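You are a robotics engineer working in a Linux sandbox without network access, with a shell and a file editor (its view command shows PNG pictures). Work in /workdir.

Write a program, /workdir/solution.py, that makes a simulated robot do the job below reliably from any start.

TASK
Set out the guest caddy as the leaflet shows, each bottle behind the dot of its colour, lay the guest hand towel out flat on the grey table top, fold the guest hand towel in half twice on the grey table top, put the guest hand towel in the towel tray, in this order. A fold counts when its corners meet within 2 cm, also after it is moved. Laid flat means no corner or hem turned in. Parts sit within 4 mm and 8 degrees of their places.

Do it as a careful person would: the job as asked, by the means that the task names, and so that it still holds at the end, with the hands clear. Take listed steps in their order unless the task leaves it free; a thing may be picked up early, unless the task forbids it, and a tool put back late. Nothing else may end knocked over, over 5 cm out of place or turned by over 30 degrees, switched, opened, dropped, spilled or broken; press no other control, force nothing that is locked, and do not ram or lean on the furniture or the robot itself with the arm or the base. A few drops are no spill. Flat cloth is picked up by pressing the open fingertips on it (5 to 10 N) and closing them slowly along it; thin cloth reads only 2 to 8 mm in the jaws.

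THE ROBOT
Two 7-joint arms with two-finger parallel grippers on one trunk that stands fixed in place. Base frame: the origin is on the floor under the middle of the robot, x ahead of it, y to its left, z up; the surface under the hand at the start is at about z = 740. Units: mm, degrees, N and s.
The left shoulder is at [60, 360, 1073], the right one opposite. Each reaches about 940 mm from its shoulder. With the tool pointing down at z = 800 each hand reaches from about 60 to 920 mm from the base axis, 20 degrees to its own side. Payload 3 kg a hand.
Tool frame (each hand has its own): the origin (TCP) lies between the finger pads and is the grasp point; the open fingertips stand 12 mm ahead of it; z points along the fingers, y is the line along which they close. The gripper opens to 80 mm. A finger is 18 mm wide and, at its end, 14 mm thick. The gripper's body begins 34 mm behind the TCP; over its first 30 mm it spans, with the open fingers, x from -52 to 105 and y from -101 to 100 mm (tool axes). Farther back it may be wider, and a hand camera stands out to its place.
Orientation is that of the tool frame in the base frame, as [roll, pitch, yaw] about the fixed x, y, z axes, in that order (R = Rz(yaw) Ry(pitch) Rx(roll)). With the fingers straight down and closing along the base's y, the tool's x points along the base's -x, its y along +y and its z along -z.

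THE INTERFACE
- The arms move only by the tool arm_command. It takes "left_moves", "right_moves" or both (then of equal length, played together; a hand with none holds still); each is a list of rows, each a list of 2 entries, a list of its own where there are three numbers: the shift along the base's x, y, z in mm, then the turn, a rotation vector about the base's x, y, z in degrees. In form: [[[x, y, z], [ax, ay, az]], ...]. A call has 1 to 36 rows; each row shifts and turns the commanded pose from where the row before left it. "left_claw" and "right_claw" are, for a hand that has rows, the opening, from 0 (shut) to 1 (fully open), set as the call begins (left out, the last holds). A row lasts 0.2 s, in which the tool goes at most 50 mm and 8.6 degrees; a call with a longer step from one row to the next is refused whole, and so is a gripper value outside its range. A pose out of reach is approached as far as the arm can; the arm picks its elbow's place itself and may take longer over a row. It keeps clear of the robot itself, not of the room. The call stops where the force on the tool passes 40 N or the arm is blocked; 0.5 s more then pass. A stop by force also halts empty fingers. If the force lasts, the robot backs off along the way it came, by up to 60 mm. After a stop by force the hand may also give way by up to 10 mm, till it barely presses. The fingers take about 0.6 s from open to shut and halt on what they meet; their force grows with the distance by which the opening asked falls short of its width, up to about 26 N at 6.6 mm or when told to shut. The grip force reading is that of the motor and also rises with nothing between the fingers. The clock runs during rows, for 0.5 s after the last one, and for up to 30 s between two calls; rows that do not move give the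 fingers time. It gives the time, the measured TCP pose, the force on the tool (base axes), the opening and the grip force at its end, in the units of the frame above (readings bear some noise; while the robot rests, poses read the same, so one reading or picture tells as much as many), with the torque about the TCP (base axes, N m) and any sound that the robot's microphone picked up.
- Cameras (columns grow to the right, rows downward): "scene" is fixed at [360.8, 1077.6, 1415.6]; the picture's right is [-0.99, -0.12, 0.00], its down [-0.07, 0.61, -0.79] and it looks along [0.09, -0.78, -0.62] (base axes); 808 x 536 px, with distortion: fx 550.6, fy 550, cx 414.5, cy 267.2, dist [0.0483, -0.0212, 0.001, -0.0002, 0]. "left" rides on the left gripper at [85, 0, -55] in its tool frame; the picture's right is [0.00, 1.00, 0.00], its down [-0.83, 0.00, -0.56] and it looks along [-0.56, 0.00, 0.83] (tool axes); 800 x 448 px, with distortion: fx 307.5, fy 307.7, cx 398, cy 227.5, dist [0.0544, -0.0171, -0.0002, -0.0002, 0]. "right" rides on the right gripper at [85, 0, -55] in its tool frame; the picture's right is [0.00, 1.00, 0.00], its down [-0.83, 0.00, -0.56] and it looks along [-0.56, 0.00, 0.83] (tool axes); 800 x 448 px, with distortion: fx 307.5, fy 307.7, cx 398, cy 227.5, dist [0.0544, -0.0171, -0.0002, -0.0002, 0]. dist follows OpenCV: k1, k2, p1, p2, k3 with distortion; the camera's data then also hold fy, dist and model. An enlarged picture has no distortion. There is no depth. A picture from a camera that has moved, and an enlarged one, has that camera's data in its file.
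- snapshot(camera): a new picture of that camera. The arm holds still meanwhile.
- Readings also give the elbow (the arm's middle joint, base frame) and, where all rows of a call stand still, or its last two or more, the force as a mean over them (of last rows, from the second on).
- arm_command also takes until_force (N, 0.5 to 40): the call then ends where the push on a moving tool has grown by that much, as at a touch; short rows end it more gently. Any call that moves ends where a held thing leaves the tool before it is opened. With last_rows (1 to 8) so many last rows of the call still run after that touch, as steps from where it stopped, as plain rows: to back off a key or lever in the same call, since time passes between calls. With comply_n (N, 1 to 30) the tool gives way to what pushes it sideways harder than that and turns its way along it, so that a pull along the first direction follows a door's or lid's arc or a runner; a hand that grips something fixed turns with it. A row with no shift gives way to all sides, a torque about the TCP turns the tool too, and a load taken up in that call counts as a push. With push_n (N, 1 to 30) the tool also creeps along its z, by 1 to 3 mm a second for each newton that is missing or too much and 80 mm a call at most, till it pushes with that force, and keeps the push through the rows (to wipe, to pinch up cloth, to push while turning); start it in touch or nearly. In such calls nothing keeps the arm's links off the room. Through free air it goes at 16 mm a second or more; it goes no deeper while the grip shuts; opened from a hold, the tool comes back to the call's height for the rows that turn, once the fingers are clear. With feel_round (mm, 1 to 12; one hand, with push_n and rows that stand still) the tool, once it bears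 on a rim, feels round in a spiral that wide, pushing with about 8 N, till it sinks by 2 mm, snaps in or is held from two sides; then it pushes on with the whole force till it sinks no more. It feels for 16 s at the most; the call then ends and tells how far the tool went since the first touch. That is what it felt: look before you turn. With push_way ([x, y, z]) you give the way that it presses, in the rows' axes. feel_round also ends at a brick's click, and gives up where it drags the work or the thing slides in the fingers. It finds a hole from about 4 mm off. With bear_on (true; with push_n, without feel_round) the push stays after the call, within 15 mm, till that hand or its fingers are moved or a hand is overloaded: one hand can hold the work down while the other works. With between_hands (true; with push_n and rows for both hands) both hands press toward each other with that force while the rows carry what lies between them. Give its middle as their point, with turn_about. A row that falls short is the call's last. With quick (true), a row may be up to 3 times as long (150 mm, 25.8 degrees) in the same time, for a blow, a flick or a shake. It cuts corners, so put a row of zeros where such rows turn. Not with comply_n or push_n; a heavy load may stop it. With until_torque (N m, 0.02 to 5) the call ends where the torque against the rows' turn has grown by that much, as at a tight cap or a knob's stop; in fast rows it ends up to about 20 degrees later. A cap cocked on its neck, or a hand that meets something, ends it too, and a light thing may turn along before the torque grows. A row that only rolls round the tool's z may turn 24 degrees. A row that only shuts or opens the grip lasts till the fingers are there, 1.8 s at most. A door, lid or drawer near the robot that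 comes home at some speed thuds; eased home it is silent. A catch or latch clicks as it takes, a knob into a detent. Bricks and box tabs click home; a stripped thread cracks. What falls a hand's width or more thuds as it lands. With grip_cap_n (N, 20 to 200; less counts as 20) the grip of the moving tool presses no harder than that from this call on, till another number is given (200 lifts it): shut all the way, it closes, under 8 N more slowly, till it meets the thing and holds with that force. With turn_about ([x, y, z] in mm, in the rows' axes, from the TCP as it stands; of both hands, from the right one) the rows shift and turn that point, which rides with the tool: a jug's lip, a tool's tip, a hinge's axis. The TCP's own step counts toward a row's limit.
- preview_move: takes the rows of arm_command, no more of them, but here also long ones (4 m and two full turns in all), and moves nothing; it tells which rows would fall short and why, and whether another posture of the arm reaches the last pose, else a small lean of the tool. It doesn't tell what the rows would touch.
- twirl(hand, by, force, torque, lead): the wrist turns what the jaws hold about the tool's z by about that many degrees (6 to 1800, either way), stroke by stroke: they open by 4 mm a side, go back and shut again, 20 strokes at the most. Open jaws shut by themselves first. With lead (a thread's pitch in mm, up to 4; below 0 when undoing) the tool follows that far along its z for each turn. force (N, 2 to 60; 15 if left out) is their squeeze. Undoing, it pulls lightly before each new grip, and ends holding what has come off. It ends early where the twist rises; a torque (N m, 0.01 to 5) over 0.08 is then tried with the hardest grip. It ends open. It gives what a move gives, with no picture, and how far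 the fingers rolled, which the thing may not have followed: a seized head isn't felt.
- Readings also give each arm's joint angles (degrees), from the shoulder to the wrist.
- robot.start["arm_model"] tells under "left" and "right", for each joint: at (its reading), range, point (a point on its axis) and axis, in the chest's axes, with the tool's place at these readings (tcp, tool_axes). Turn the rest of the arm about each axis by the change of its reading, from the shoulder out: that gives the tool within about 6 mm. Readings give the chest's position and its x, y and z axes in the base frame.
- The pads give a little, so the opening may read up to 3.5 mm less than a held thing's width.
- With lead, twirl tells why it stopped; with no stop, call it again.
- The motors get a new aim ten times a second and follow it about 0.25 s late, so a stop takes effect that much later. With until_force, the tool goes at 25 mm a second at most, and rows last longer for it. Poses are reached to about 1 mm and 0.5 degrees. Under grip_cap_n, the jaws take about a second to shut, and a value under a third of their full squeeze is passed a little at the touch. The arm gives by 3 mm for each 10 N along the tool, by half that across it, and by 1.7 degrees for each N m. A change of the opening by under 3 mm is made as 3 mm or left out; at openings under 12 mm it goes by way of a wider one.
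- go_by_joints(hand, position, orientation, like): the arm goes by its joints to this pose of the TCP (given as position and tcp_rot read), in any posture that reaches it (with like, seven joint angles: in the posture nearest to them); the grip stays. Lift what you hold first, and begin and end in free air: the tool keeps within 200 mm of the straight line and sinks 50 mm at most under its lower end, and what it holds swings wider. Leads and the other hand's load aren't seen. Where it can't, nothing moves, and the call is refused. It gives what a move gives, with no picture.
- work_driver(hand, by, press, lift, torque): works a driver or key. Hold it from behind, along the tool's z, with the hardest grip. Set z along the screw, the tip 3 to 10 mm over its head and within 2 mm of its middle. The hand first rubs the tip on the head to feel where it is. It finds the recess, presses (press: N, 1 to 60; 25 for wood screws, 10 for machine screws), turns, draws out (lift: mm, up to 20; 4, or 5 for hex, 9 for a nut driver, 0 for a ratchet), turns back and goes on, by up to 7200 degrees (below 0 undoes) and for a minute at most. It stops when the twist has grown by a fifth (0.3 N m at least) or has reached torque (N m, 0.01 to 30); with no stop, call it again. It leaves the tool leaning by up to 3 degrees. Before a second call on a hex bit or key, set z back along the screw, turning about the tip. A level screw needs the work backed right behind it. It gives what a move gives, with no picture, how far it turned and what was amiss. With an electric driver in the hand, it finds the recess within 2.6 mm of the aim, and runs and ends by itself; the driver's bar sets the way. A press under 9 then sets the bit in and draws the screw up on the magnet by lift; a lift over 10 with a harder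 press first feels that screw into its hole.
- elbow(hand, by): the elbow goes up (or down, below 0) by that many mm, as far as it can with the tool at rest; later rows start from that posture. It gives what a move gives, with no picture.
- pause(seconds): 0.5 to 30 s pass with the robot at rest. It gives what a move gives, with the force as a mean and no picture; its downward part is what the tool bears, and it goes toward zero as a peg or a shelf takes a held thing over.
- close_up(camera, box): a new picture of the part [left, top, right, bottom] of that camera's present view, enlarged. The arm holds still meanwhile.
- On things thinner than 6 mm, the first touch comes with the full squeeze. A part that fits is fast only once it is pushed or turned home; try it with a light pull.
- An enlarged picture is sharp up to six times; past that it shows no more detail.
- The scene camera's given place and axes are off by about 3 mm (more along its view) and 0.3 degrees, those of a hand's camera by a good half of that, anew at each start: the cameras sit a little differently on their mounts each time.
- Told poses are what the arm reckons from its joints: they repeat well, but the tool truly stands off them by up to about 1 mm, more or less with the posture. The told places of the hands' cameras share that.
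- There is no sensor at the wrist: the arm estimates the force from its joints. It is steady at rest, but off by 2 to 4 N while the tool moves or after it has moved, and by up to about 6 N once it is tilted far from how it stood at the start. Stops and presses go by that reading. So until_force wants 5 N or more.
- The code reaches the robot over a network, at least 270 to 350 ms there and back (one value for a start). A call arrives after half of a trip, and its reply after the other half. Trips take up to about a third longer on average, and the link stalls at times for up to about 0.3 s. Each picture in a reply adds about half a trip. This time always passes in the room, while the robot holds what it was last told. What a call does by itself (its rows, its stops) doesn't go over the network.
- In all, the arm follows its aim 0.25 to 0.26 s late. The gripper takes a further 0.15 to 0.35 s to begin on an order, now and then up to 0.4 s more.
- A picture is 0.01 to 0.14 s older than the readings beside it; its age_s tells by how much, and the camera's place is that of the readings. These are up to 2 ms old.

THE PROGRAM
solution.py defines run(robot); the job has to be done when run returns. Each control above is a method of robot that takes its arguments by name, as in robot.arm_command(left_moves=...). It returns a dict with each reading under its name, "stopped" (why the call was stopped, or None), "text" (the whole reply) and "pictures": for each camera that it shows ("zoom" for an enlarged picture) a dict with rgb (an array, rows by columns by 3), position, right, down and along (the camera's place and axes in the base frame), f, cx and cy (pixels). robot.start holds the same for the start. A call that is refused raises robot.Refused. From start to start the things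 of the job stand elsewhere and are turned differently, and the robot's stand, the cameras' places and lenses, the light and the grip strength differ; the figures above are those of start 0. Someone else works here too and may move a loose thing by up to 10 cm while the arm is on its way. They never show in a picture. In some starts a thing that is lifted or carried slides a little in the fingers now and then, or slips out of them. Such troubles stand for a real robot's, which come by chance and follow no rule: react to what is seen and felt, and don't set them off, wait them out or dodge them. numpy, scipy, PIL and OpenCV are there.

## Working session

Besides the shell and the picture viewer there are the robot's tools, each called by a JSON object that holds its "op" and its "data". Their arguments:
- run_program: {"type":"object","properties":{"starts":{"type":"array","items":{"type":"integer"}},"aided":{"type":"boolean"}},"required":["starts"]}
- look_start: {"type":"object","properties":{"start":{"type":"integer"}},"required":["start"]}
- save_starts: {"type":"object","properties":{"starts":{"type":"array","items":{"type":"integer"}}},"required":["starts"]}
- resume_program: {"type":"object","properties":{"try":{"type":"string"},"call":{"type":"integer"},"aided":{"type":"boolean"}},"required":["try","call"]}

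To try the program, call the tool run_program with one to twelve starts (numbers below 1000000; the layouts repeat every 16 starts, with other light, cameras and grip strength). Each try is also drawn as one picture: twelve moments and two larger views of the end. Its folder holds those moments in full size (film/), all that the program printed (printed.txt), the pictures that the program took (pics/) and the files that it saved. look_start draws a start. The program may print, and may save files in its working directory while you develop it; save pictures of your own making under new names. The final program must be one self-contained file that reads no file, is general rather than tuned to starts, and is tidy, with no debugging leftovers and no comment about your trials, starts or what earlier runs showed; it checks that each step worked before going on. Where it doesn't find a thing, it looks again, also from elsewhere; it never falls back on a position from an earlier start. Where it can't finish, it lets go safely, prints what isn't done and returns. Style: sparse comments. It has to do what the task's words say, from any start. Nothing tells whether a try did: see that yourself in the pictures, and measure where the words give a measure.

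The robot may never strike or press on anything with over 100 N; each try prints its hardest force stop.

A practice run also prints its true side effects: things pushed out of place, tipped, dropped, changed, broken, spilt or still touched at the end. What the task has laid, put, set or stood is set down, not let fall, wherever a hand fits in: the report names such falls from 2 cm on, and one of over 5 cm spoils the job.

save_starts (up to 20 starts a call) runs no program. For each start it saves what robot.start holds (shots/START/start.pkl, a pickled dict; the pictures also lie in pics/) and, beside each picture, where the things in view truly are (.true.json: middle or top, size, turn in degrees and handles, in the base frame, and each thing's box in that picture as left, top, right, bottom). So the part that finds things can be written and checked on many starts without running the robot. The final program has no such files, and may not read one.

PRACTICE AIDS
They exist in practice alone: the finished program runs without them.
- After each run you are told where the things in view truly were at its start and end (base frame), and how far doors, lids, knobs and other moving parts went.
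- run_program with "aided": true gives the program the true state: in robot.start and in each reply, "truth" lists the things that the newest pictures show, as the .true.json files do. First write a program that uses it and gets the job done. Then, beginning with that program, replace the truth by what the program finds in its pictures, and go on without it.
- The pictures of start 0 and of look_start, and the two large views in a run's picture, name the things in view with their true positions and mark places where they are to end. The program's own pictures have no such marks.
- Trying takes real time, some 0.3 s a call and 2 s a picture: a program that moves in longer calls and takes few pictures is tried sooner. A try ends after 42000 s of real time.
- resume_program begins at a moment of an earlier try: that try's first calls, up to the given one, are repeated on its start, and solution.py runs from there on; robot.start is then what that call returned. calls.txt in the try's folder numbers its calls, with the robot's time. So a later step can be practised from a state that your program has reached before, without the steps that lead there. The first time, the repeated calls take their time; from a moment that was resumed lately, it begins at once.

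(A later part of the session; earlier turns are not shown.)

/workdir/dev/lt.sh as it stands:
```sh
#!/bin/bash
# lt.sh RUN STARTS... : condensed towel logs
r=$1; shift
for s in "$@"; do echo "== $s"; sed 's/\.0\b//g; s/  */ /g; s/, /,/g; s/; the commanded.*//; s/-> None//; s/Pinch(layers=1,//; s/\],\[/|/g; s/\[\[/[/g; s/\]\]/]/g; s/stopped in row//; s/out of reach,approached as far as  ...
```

```bash
cd /workdir && W=230 dev/lt.sh 022 6 9 11 15
```

```text
== 6
7 10.9 choose_site  [413.1 21.4] [613.1 21.4] 1 edge 385 cpu4
wipe 30 C
9 20.8 look a0.30 [182. 181. 198. 234.] [569,-43,743|658,7,743|660,98,743|413,118,752] 0.3 809
 hems 23:5.1 3-:6.1 --:6.9 3-:6.9
14 34.7 pinch -> True [4.4,4.6] [642,99,764,-218,-17,8|427,119,762,23,2,-4] 
 STOP 17 44.9  13 (left hand): the force on the tool changed by as much as was asked
17 44.9 draw_taut 110.00 -> 130.42 
25 69.3 look a0.99 [416. 295. 413. 297.] [841,-109,743|820,187,743|413,167,743|425,-122,749] 1 750
29 sight ['[ 2. -2.]','[ 2. -3.]'] jaw [|] [80,80] False
35 90.8 pinch -> False [49.9,49.9] [419,155,762,-87,4,0|431,-114,762,93,4,0] 
35 90.8 fold -> False 
45 sight ['[3. 0.]','[ 2. -2.]'] jaw [|] [79.8,79.8] False
48 117.6 pinch -> True [4.6,6.9] [420,157,762,-90,4,0|419,-114,762,90,4,0] 
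55 sight ['[ 1. -3.]','[1. 1.]'] jaw [[8,-2,13]|[5,1,-6]] [4.4,4.4] [583,-105|573,189|515,191|522,-93] [577,187|583,-108]
62 INSPECT left 2 [576.5 187.5] [1. 0.]
65 INSPECT right 2 [ 582.7 -108. ] [1. 0.]
65 153.6 fold -> True 
67 159.3 fold1 [590,-103,743|576,187,743|581,194,755|591,-93,750] 0.5 763
ERR1 [5. 7.] [ 1. 10.] [197. 298. 211. 301.]
71 sight ['[ 4. -3.]','[5. 1.]'] jaw [|] [80,79.6] False
74 176.3 pinch -> True [6.7,5.3] [578,-90,767,-177,-6,5|404,-98,769,3,30,6] 
82 sight ['[-2. -2.]','[-4. 1.]'] jaw [[12,2,14|9,4,-20]|] [6.4,5.1] [580,116|575,167|580,174|581,114] [578,179|365,165]
 SHORT 88 197 right hand  row 6 (row 6: the arm would meet the other arm; short by 16 mm and 0 degrees)
93 INSPECT left 4 [578.2 179.3] [-0.1 1. ]
93 208.9 fold -> True 
95 214.3 fold2 [570,173,770|572,170,743|578,178,748|570,194,755] 0.28 772
ERR2 A {'left': [10.1,4.1],'right': [15.1,9.4]} [0,0|2,-3|8,5|0,21] [207. 162. 204. 147.]
100 224.7 pinch -> True [15] [561,112,774,-83,-14,-2] 
109 PACK B [20.3,3.3] 15 11.7 z [147. 7. 94. 99.] after [0,0|-1,0|4,3|-4,21] moved [25.2 0.2] [206. 163. 207. 147.]
116 252.7 pinch -> True [18.9] [578,110,774,-84,-11,-1] 
123 PACK E [18.5,2.6] 18.9 18.6 z [126. 94. 96. 108.] after [0,0|-15,0|0,9|-4,22] moved [-8.5 -2.2] [206. 158. 197. 148.]
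130 278.3 pinch -> True [12.9] [582,112,774,-82,-13,-2] 
139 PACK D [21,4.9] 12.9 12.4 z [116. 95. 98. 99.] after [0,0|-19,-10|-9,9|-3,21] moved [-17. -3.8] [206. 156. 199. 149.]
146 305.3 pinch -> True [13.1] [569,111,774,-81,-13,-2] 
155 PACK C [20.1,4.3] 13.1 12 z [141. 100. 95. 97.] after [0,0|-31,-9|-7,8|-3,22] moved [13.5 1.2] [207. 155. 201. 149.]
160 330.4 pinch -> True [13.6] [586,113,774,-81,-10,-2] 
168 PACK A [21.7,8.1] 13.6 12.4 z [118. 102. 96. 101.] after [0,0|-32,-4|-9,12|-5,23] moved [23.8 5.5] [204. 157. 201. 150.]
== 9
7 10.8 choose_site  [364.1 46.8] [604.1 46.8] 1 edge 336 cpu4
wipe 30 D
9 20.6 look a0.31 [195. 177. 199. 238.] [577,-67,743|646,13,743|619,90,743|368,39,750] 0.31 810
 hems 23:4.3 3-:6.2 23:6.5 -2:6.6
16 38.3 pinch -> True [4.7,4.4] [596,85,762,-198,-2,-5|381,38,764,42,17,8] 
 STOP 19 47.9  15 (left hand): the force on the tool changed by as much as was asked
19 47.9 draw_taut 110.00 -> 131.20 
29 73 look a0.99 [411. 294. 411. 296.] [776,-103,743|771,191,743|361,188,743|364,-102,748] 0.99 754
33 sight ['[1. 1.]','[0. 3.]'] jaw [|] [79.8,80.1] False
 STOP 36 86.5  3 (left hand): the force on the tool passed its limit at 61 N (the readings are from after the stop)
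 STOP 37 88.3  3 (right hand): the held thing left the tool
 STOP 38 89.7  3 (left hand): the force on the tool passed its limit at 52 N (the readings are from after the stop)
38 89.7 pinch -> True [4.7,4.9] [371,179,762,-89,5,0|373,-86,762,91,5,0] 
44 sight ['[0. 0.]','[ 1. -1.]'] jaw [[11,0,11]|[14,1,10]] [4.7,4.4] [565,-98|559,196|500,202|503,-91] [561,199|565,-98]
50 INSPECT left 2 [560.6 199. ] [1. 0.]
53 INSPECT right 2 [565. -98.3] [1. 0.]
53 122.2 fold -> True 
55 127.8 fold1 [567,-98,743|563,196,743|568,203,753|572,-91,759] 0.52 761
ERR1 [5. 7.] [5. 7.] [211. 303. 209. 299.]
59 sight ['[-5. -2.]','[ 9. -1.]'] jaw [|] [79.8,79.8] False
 SHORT 62 142 right hand  row 1 (row 1: joint 6 at its end (1 is at the shoulder); short by 0 mm and 1 degrees)
62 142 pinch -> True [21.6,26.5] [554,-81,766,-179,0,7|378,-83,769,1,30,7] 
70 sight ['[-1. -0.]','[-4. 1.]'] jaw [[10,2,13|6,8,-19]|] [7,9.4] [570,121|573,173|578,179|566,115] [576,185|362,189]
 SHORT 76 162 right hand  row 4 (row 4: the arm would meet the other arm; short by 18 mm and 0 degrees)
80 INSPECT left 4 [576.2 185.1] [0. 1.]
80 169.7 fold -> True 
82 175 fold2 [551,185,768|571,174,743|577,180,749|559,201,756] 0.27 779
ERR2 C {'left': [8.7,1.5],'right': [15.1,7.5]} [0,0|20,-11|26,-5|8,16] [206. 158. 214. 143.]
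89 188.5 pinch -> True [16.6] [546,121,774,-86,-11,-1] 
98 PACK E [17.2,2.4] 16.6 14.6 z [137. 96. 101. 122.] after [0,0|10,-9|15,-5|1,16] moved [-10. 1.5] [203. 161. 211. 147.]
103 213.8 pinch -> True [17.7] [543,121,774,-86,-14,-1] 
111 PACK B [19.2,2.9] 17.7 14 z [146. 92. 101. 115.] after [0,0|6,-13|10,-3|-1,15] moved [19.2 -2.8] [205. 158. 208. 147.]
118 240.1 pinch -> True [13.8] [559,120,774,-85,-13,-1] 
127 PACK D [18.1,2.7] 13.8 13.3 z [153. 86. 114. 125.] after [0,0|3,-14|7,-1|-2,16] moved [-2.8 -2.5] [204. 158. 209. 147.]
134 271.2 pinch -> True [14.3] [555,118,774,-86,-13,-1] 
143 PACK C [17.6,2.8] 14.3 13 z [154. 83. 103. 118.] after [0,0|3,-17|5,2|-5,16] moved [18.8 1. ] [205. 158. 208. 148.]
148 296.9 pinch -> True [12.7] [578,120,774,-86,-10,-1] 
156 PACK A [19.2,5.5] 12.7 12.2 z [155. 95. 117. 128.] after [0,0|5,-7|5,8|-3,21] moved [15. 3.2] [204. 161. 208. 149.]
== 11
7 12 choose_site  [381. -22.1] [581. -22.1] 1 edge 337 cpu4
wipe 0 D
9 21.8 look a0.30 [188. 192. 185. 235.] [631,-82,743|697,-12,743|682,71,743|441,39,752] 0.29 809
 hems 23:4.5 3-:6.1 -2:6.5 23:6.6
16 39.7 pinch -> True [4.5,4.5] [661,65,762,-201,-2,-5|454,36,764,37,17,7] 
 STOP 19 49.1  15 (left hand): the force on the tool changed by as much as was asked
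19 49.1 draw_taut 110.00 -> 132.41 
29 74.1 look a1.00 [415. 298. 413. 296.] [795,-171,743|789,124,743|378,118,743|380,-171,746] 0.99 752
33 sight ['[1. 1.]','[0. 2.]'] jaw [|] [80.1,79.8] False
38 91.4 pinch -> True [4.5,4.5] [390,109,762,-90,5,0|390,-158,762,90,5,0] 
44 sight ['[0. 1.]','[-0. 0.]'] jaw [[9,-2,12]|[13,2,11]] [4.5,4.5] [535,-162|532,132|474,136|474,-157] [536,133|535,-166]
50 INSPECT left 2 [535.7 133.4] [ 1. -0.]
53 INSPECT right 2 [ 535. -165.6] [ 1. -0.]
53 124.1 fold -> True 
55 129.7 fold1 [535,-163,743|534,132,743|540,137,754|543,-155,759] 0.52 760
ERR1 [6. 5.] [8. 8.] [210. 301. 209. 301.]
 PREVIEW 56 left hand would fall short: row 7,8,9,10 (row 7: the arm would meet the other arm; short by 25 mm and 1 degrees; another posture of the arm reaches the last pose)
 PREVIEW 58 left hand would fall short: row 6 (row 6: the arm would meet the other arm; short by 190 mm and 5 degrees; another posture of the arm reaches the last pose)
62 sight ['[-6. -2.]','[ 7. -0.]'] jaw [|] [79.4,79.4] False
65 154.1 pinch -> True [6.6,12.2] [526,-150,767,-180,-6,5|352,-151,769,0,24,5] 
73 sight ['[-1. 1.]','[-4. 1.]'] jaw [[9,2,13|4,2,-19]|] [6.6,11.9] [536,51|538,107|544,113|535,51] [543,117|328,119]
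 SHORT 79 174.4 right hand  row 6 (row 6: the arm would meet the other arm; short by 25 mm and 1 degrees)
84 INSPECT left 4 [543.4 117.5] [0. 1.]
84 184.2 fold -> True 
87 194.7 fold2 [527,112,771|536,111,743|542,117,748|533,132,755] 0.28 774
ERR2 A {'left': [8.1,2.3],'right': [14.4,8.6]} [0,0|9,-1|15,5|6,20] [208. 158. 207. 147.]
95 214.2 pinch -> True [16.4] [516,49,774,-87,-11,-1] 
104 PACK E [18.4,2.4] 16.4 14 z [138. 96. 103. 117.] after [0,0|-1,-14|4,0|-1,15] moved [-15. -3.8] [205. 154. 207. 148.]
112 252.8 pinch -> True [14] [505,51,774,-85,-13,-1] 
122 PACK C [18.5,2.7] 14 12.9 z [133. 91. 100. 113.] after [0,0|-3,-15|2,3|-2,15] moved [16.8 1.5] [207. 155. 207. 148.]
130 292.1 pinch -> True [15.4] [524,51,774,-85,-13,-1] 
140 PACK D [23,7.6] 15.4 14 z [138. 90. 101. 110.] after [0,0|-4,-13|0,5|-3,16] moved [-6. -1.8] [206. 155. 207. 149.]
146 330.8 pinch -> True [23.4] [518,50,774,-86,-14,-1] 
154 PACK B [20.7,3.3] 23.4 13.6 z [137. 92. 102. 108.] after [0,0|-4,-9|0,8|-3,18] moved [19. 2.2] [206. 155. 208. 148.]
160 370.1 pinch -> True [13.3] [539,50,774,-86,-10,-1] 
169 PACK A [23.4,9.4] 13.3 12.9 z [143. 91. 102. 111.] after [0,0|-4,-12|1,7|-2,16] moved [25.5 1.5] [206. 156. 207. 149.]
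== 15
7 11 choose_site  [356.7 -17.9] [596.7 -17.9] -1 edge 337 cpu4
wipe 0 D
11 28 look a0.29 [176. 183. 196. 238.] [577,-32,743|651,31,743|640,127,743|397,107,745] 0.28 810
 hems 23:5.2 23:6.8 3-:7.1 3-:7.2
 STOP 18 49  3 (right hand): the held thing left the tool
19 50.9 pinch -> True [4.3,4.6] [623,121,765,-207,-24,6|414,107,762,33,3,-4] 
 STOP 22 60.8  15 (right hand): the force on the tool changed by as much as was asked
22 60.8 draw_taut 110.00 -> 131.21 
36 98.4 look a0.96 [402. 293. 405. 291.] [734,-169,743|751,122,743|350,132,743|331,-154,742] 0.97 761
40 sight ['[1. 1.]','[-0. 2.]'] jaw [|] [80,80] False
45 114.5 pinch -> True [4.3,4.6] [361,119,762,-94,5,0|345,-142,762,86,5,0] 
52 sight ['[-0. -0.]','[1. 1.]'] jaw [[12,0,13]|[12,1,13]] [4.3,4.6] [572,-155|556,136|498,124|509,-166] [558,137|571,-157]
58 INSPECT left 2 [557.5 136.6] [1. 0.]
61 INSPECT right 2 [ 570.7 -157.2] [1. 0.]
61 148.5 fold -> True 
63 154.1 fold1 [573,-155,743|557,136,743|566,128,752|570,-163,761] 0.5 767
ERR1 [ 9. -8.] [-3. -8.] [203. 301. 211. 295.]
67 sight ['[-3. 5.]','[6. 0.]'] jaw [|] [79.5,80] False
70 171.2 pinch -> True [11.9,14.2] [549,122,766,-176,0,-5|369,111,769,4,30,-3] 
77 sight ['[8. 9.]','[ 0. -0.]'] jaw [[8,-4,16|15,-6,-1]|] [11,13.9] [573,-137|562,-87|569,-85|568,-143] [576,-145|370,-157]
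 SHORT 83 191.8 right hand  row 4 (row 4: the arm would meet the other arm; short by 10 mm and 1 degrees)
88 INSPECT left 4 [ 576. -144.9] [ 0.1 -1. ]
88 203.8 fold -> True 
92 217.7 fold2 [572,-138,743|561,-135,770|566,-154,753|573,-144,750] 0.26 784
ERR2 A {'left': [10,3.9],'right': [10.9,5.4]} [0,0|-11,3|-6,-16|1,-6] [209. 157. 203. 142.]
100 237.6 pinch -> True [18] [541,-76,774,-88,-11,0] 
110 PACK E [17.5,2.3] 18 17.4 z [ 79. 130. 109. 93.] after [0,0|-4,1|-1,-18|3,-11] moved [-11.5 1.8] [203. 149. 203. 145.]
116 277.2 pinch -> True [16.8] [537,-80,774,-90,-14,0] 
125 PACK B [22.8,5.9] 16.8 12.8 z [ 87. 150. 111. 102.] after [0,0|0,5|0,-16|2,-11] moved [14. -3.5] [206. 151. 204. 145.]
133 318 pinch -> True [15.7] [554,-81,774,-92,-13,0] 
144 PACK D [18.2,2.8] 15.7 13.9 z [ 88. 150. 118. 92.] after [0,0|30,32|19,1|15,2] moved [ 20.5 -24.8] [198. 154. 209. 144.]
152 360.5 pinch -> True [10.7] [593,-96,773,-106,-18,-16] 
162 PACK C [20.4,5.6] 10.7 9.6 z [ 3. 146. 124. 104.] after [0,0|26,18|10,-10|8,-9] moved [ 26. -13.] [205. 157. 207. 146.]
168 399.8 pinch -> True [16.2] [628,-109,773,-109,-17,-20] 
176 PACK A [19.7,6.9] 16.2 13.9 z [ 89. 126. 118. 99.] after [0,0|16,9|1,-18|3,-11] moved [18. -5.8] [205. 151. 202. 145.]
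```

```bash
cd /workdir && sed -n 30,42p runs/022_start9/calls.txt | cut -c1-420; echo; sed -n 62,68p runs/022_start5/calls.txt | cut -c1-300; grep -c "passed its limit" runs/02[0]_start*/log.txt runs/019_start*/log.txt; ls runs/022_start9 | head -30
```

```text
30 73.9 s preview_move
31 80.2 s arm_command
32 80.5 s snapshot
33 81.0 s snapshot
34 83.3 s arm_command
35 85.0 s arm_command
36 86.5 s arm_command
37 88.3 s arm_command
38 89.7 s arm_command
39 93.9 s arm_command
40 94.2 s snapshot
41 94.8 s snapshot
42 97.4 s arm_command

62 166.6 s arm_command
63 168.2 s arm_command
64 169.2 s arm_command
65 171.3 s arm_command
66 172.9 s arm_command
67 174.9 s arm_command
68 176.9 s arm_command
runs/020_start0/log.txt:0
runs/020_start1/log.txt:0
runs/020_start10/log.txt:0
runs/020_start11/log.txt:0
runs/020_start12/log.txt:0
runs/020_start13/log.txt:0
runs/020_start14/log.txt:0
runs/020_start2/log.txt:0
runs/020_start3/log.txt:0
runs/020_start5/log.txt:0
runs/020_start7/log.txt:0
runs/020_start8/log.txt:0
runs/019_start0/log.txt:0
runs/019_start1/log.txt:0
runs/019_start11/log.txt:0
runs/019_start12/log.txt:0
runs/019_start14/log.txt:0
runs/019_start15/log.txt:0
runs/019_start3/log.txt:0
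runs/019_start5/log.txt:0
runs/019_start6/log.txt:1
runs/019_start7/log.txt:0
runs/019_start8/log.txt:0
runs/019_start9/log.txt:0
calls.txt
film
film.png
log.txt
pics
printed.txt
solution.py
truth_004.json
truth_006.json
truth_007.json
truth_009.json
truth_027.json
truth_029.json
truth_032.json
truth_033.json
truth_040.json
truth_041.json
truth_043.json
truth_044.json
truth_050.json
truth_053.json
truth_055.json
truth_058.json
truth_059.json
truth_065.json
truth_066.json
truth_069.json
truth_070.json
truth_080.json
truth_082.json
```

View /workdir/runs/022_start5/film.png

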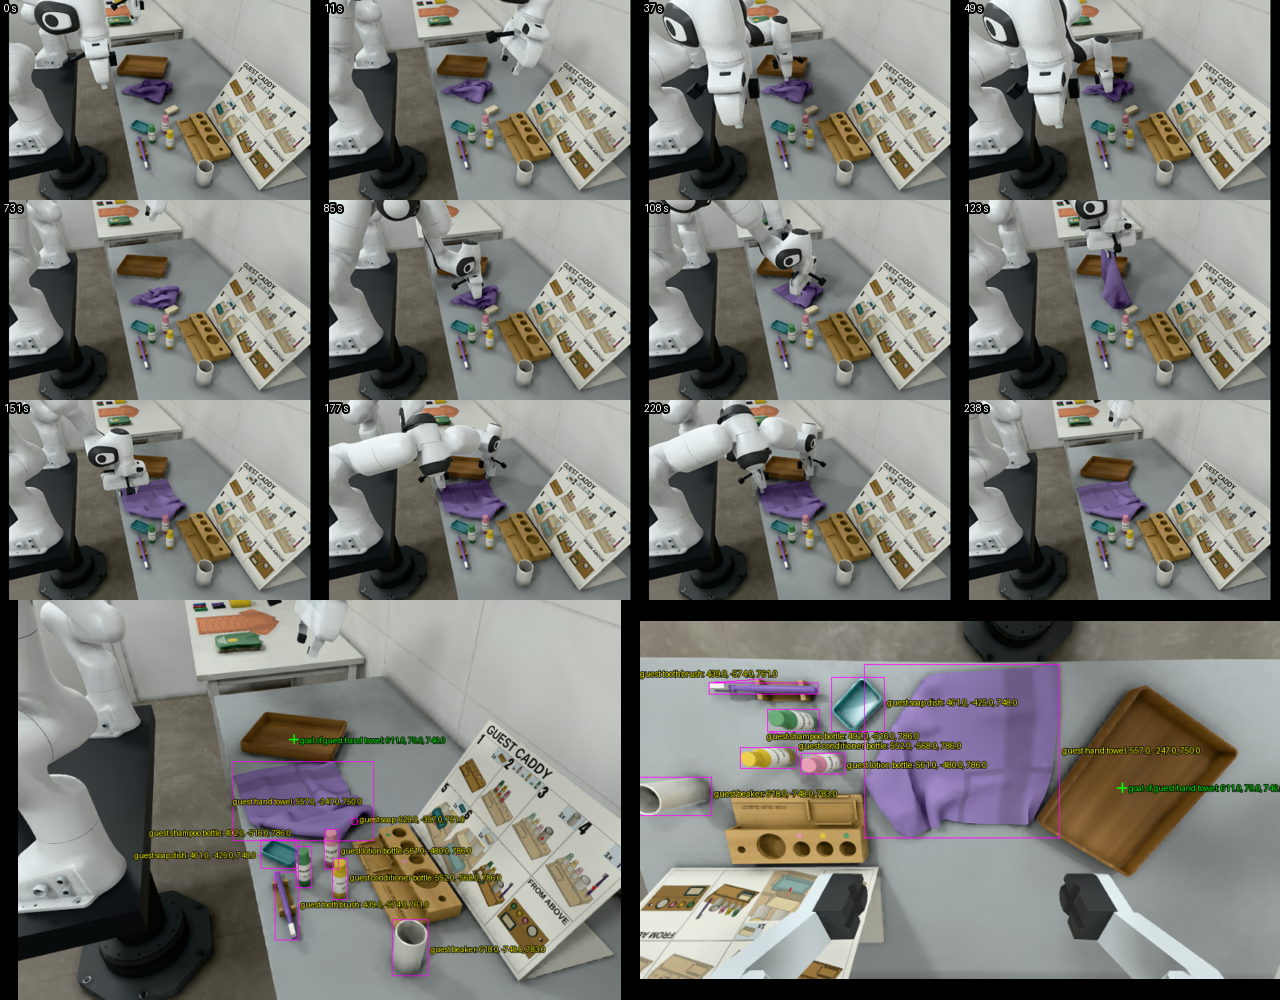

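```bash
cd /workdir && cat dev/tv.py && cat src/f_outline.py && python dev/tv.py 022 0,5,8,13,14 250
```

```text
import sys
exec(open('/workdir/dev/t10.py').read().split("if __na"+"me__")[0])
# usage: tv.py run start[,start] [size] : outline + truth overlay of each towel view
def views(d):
    s=int(d.split('start')[1]); pics={h:loadpic(f'{d}/pics/000_{h}.png') for h in HANDS}
    st=dict(pictures=pics)
    for h in HANDS:
        p=pics[h]; cam=np.column_stack([p[k] for k in('right','down','along')]); loc=np.array([[0,1,0],[-.829,0,-.559],[-.559,0,.829]]).T
        R=cam@loc.T; st[h+'_tcp_rot']=Rotation.from_matrix(R).as_euler('xyz',degrees=True); st[h+'_position']=vec(p['position'])-R@CAMERA_AT; st[h+'_finger_gap']=80
    E=Eyes(Arms(R0(shot(s)[0] if s in SHOTS else st)))
    ts=sorted(glob.glob(d+'/truth_*.json')); fs=sorted(f for f in glob.glob(d+'/pics/*.png') if '/000_' not in f)
    for i,f in enumerate(fs):
        p=loadpic(f); h='left' if 'left' in f else 'right'; v=View(p,E.tint[h],E.shift[h]); v.pic=p; v.C=None; v.name=f'{s}:{os.path.basename(f)[:5]}'; v.hand=h
        if len(ts)==len(fs):
            T={t['name']:t for t in json.load(open(ts[i])) if 'centre' in t}; v.name=f'{s}:{ts[i][-8:-5]}{h[0]}'; v.T=T
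            if 'guest hand towel' in T: v.C=np.array(T['guest hand towel']['own_corners'],float)
        v.tool=v.camera@np.linalg.inv(np.linalg.inv(E.arms.frame(h))@E.first[h].camera)
        for fg in np.split(fingers(80),2): v.hide(carry(v.tool,fg))
        yield v
if __name__=='__main__':
    ims=[]; size=int(sys.argv[3]) if len(sys.argv)>3 else 300
    for s in sys.argv[2].split(','):
        for v in list(views(f'/workdir/runs/{sys.argv[1]}_start{s}'))[2:]:
            o=Outline(v)
            if o.area and v.eye[2]>1080: ims.append(show(v,o,v.C,size))
    sheet(ims,1800//size)


# ---------------------------------------------------------------- the towel's outline

WIDTH, LENGTH, LAYER = 297.0, 411.0, 6.0
Corner = namedtuple("Corner", "at inward angle doubt step")


def line_through(points):
    """The middle, direction and scatter of points along a line."""
    middle = points.mean(0)
    _, spread, axis = np.linalg.svd(points - middle, full_matrices=False)
    return middle, axis[0] * np.sign(axis[0] @ (points[-1] - points[0]) + 1e-9), spread[1] / math.sqrt(len(points))


def crossing(a, u, b, v):
    return a + u * ((b - a) @ left_of(v)) / (u @ left_of(v) + 1e-9)


class Outline:
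    """The rim of the towel on the table, anticlockwise in steps of 2 mm, where it lies so many layers deep."""

    def __init__(self, view, layers=1):
        self.points, self.seen, self.area, self.corners = np.zeros((0, 2)), np.zeros(0, bool), 0.0, []
        mask = cv2.morphologyEx(np.uint8(view.mask("purple")) & view.open, cv2.MORPH_CLOSE, np.ones((3, 3)))
        bulk = cv2.morphologyEx(mask, cv2.MORPH_OPEN, np.ones((15, 15)))
        _, pieces = cv2.connectedComponents(mask)
        spots = view.onto(np.argwhere(bulk[::4, ::4])[:, ::-1] * 4, TABLE) if bulk[::4, ::4].any() else np.zeros((0, 2))
        near = pieces[::4, ::4][bulk[::4, ::4] > 0][(np.abs(spots - (560, 50)) < (440, 700)).all(1)]
        if len(near) < 40:
            return
        large = cv2.resize(np.float32(pieces == np.bincount(near).argmax()), None, fx=3, fy=3)
        rims = cv2.findContours(np.uint8(large > 0.5), cv2.RETR_EXTERNAL, cv2.CHAIN_APPROX_NONE)[0]
        pixels = (max(rims, key=len)[:, 0] - 1) / 3
        high, low = view.onto(pixels, TABLE + LAYER * layers), view.onto(pixels, TABLE + 1)
        sense = np.sign(cv2.contourArea(np.float32(high), True))
        inward = sense * left_of(np.roll(high, -12, 0) - np.roll(high, 12, 0))
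        points = np.where(((view.eye[:2] - high) * inward).sum(1, keepdims=True) < 0, low, high)[::int(sense)]
        points = np.mean([np.roll(points, k, 0) for k in range(-3, 4)], 0)
        run = np.cumsum(norm(points - np.roll(points, 1, 0), axis=1))
        at = np.arange(0, run[-1], 2.0)
        self.points = np.column_stack([np.interp(at, run, c) for c in points.T])
        seen = cv2.erode(view.open, np.ones((7, 7)))[view.index(pixels)][::int(sense)]
        self.seen = np.interp(at, run, seen) > 0.99
        self.area = cv2.contourArea(np.float32(self.points)) / (WIDTH * LENGTH)
        self.find_corners()

    def find_corners(self):
        """A corner of the towel is square and sharp, between straight hems; a fold seldom is all that."""
        points = self.points
        before, after = unit(points - np.roll(points, 10, 0)), unit(np.roll(points, -10, 0) - points)
        bend = np.degrees(np.arctan2((left_of(before) * after).sum(1), (before * after).sum(1)))
        for i in np.flatnonzero((bend > 45) & (bend >= np.max([np.roll(bend, k) for k in range(-10, 11)], 0))):
            arms = [points.take(i + np.arange(*span), 0, mode="wrap") for span in ((-17, -2), (3, 18))]
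            if self.seen.take(i + np.arange(-9, 10), mode="wrap").all():
                (a, u, first), (b, v, second) = map(line_through, arms)
                angle, tip = 180 - wrap(heading(v) - heading(u), 90), crossing(a, u, b, v)
                blunt = norm(points.take(i + np.arange(-4, 5), 0, mode="wrap") - tip, axis=1).min()
                doubt = abs(angle - 88) / 15 + blunt / 3 + (first + second) / 1.5
                self.corners.append(Corner(tip if blunt < 6 else points[i], unit(v - u), angle, doubt, i))

    def plain_spot(self, step):
        middle, along, _ = line_through(self.points.take(step + np.arange(-12, 13), 0, mode="wrap"))
        return Corner(middle, left_of(along), 180.0, 3.5, step % len(self.points))

    def hems(self):
        """(doubt, first end, second end) for stretches of the rim that may be a short hem, likeliest first."""
        pairs, found = list(itertools.permutations(self.corners, 2)), []
        for corner in self.corners:
            pairs += [(corner, self.plain_spot(corner.step + 140)), (self.plain_spot(corner.step - 140), corner)]
        for a, b in pairs:
            chord, rim = norm(a.at - b.at), 2 * ((b.step - a.step) % len(self.points))
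            if 225 < chord < 420:
                misfit = min(abs(rim - WIDTH), abs(rim - LENGTH) + 30) / 20 + (rim - chord) / 40
                found.append((a.doubt + b.doubt + misfit, a, b))
        return sorted(found, key=lambda hem: hem[0])

    @property
    def middle(self):
        return (self.points.min(0) + self.points.max(0)) / 2

    def inside(self, xy):
        return cv2.pointPolygonTest(np.float32(self.points), tuple(xy), True)

    def square_corner(self, xy, yaw, within):
        """Where the outermost layers near xy end, for a corner that points toward yaw; None if it isn't in view."""
        near = np.flatnonzero(norm(self.points - xy, axis=1) < within)
        if not len(near):
            return None
        tip = near[np.argmax(self.points[near] @ way(yaw))]
        steps = tip + np.arange(-14, 15)
        rim, normals = self.points.take(steps, 0, mode="wrap"), way(yaw + vec(-45, 45))
        corner = (rim @ normals.T).max(0) @ normals
        good = self.seen.take(steps[7:-7], mode="wrap").all() and norm(corner - self.points[tip]) < 19
        return corner if good else None

    def quad(self):
        """The corners at the far right, far left, near left and near right; None if it has no four."""
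        yaws = wrap(cv2.minAreaRect(np.float32(self.points))[2], 0, 90) + vec(-45, 45, 135, 225)
        corners = [self.square_corner(self.middle, yaw, LENGTH) for yaw in yaws]
        return None if any(corner is None for corner in corners) else np.array(corners)

    def is_rectangle(self, depth, width, slack):
        quad = self.quad()
        if quad is None:
            return False
        lengths = norm(quad - np.roll(quad, 1, 0), axis=1)
        filled = self.area * WIDTH * LENGTH / cv2.contourArea(np.float32(quad))
        return np.abs(lengths - [depth, width] * 2).max() < slack and abs(filled - 1) < 0.07
```

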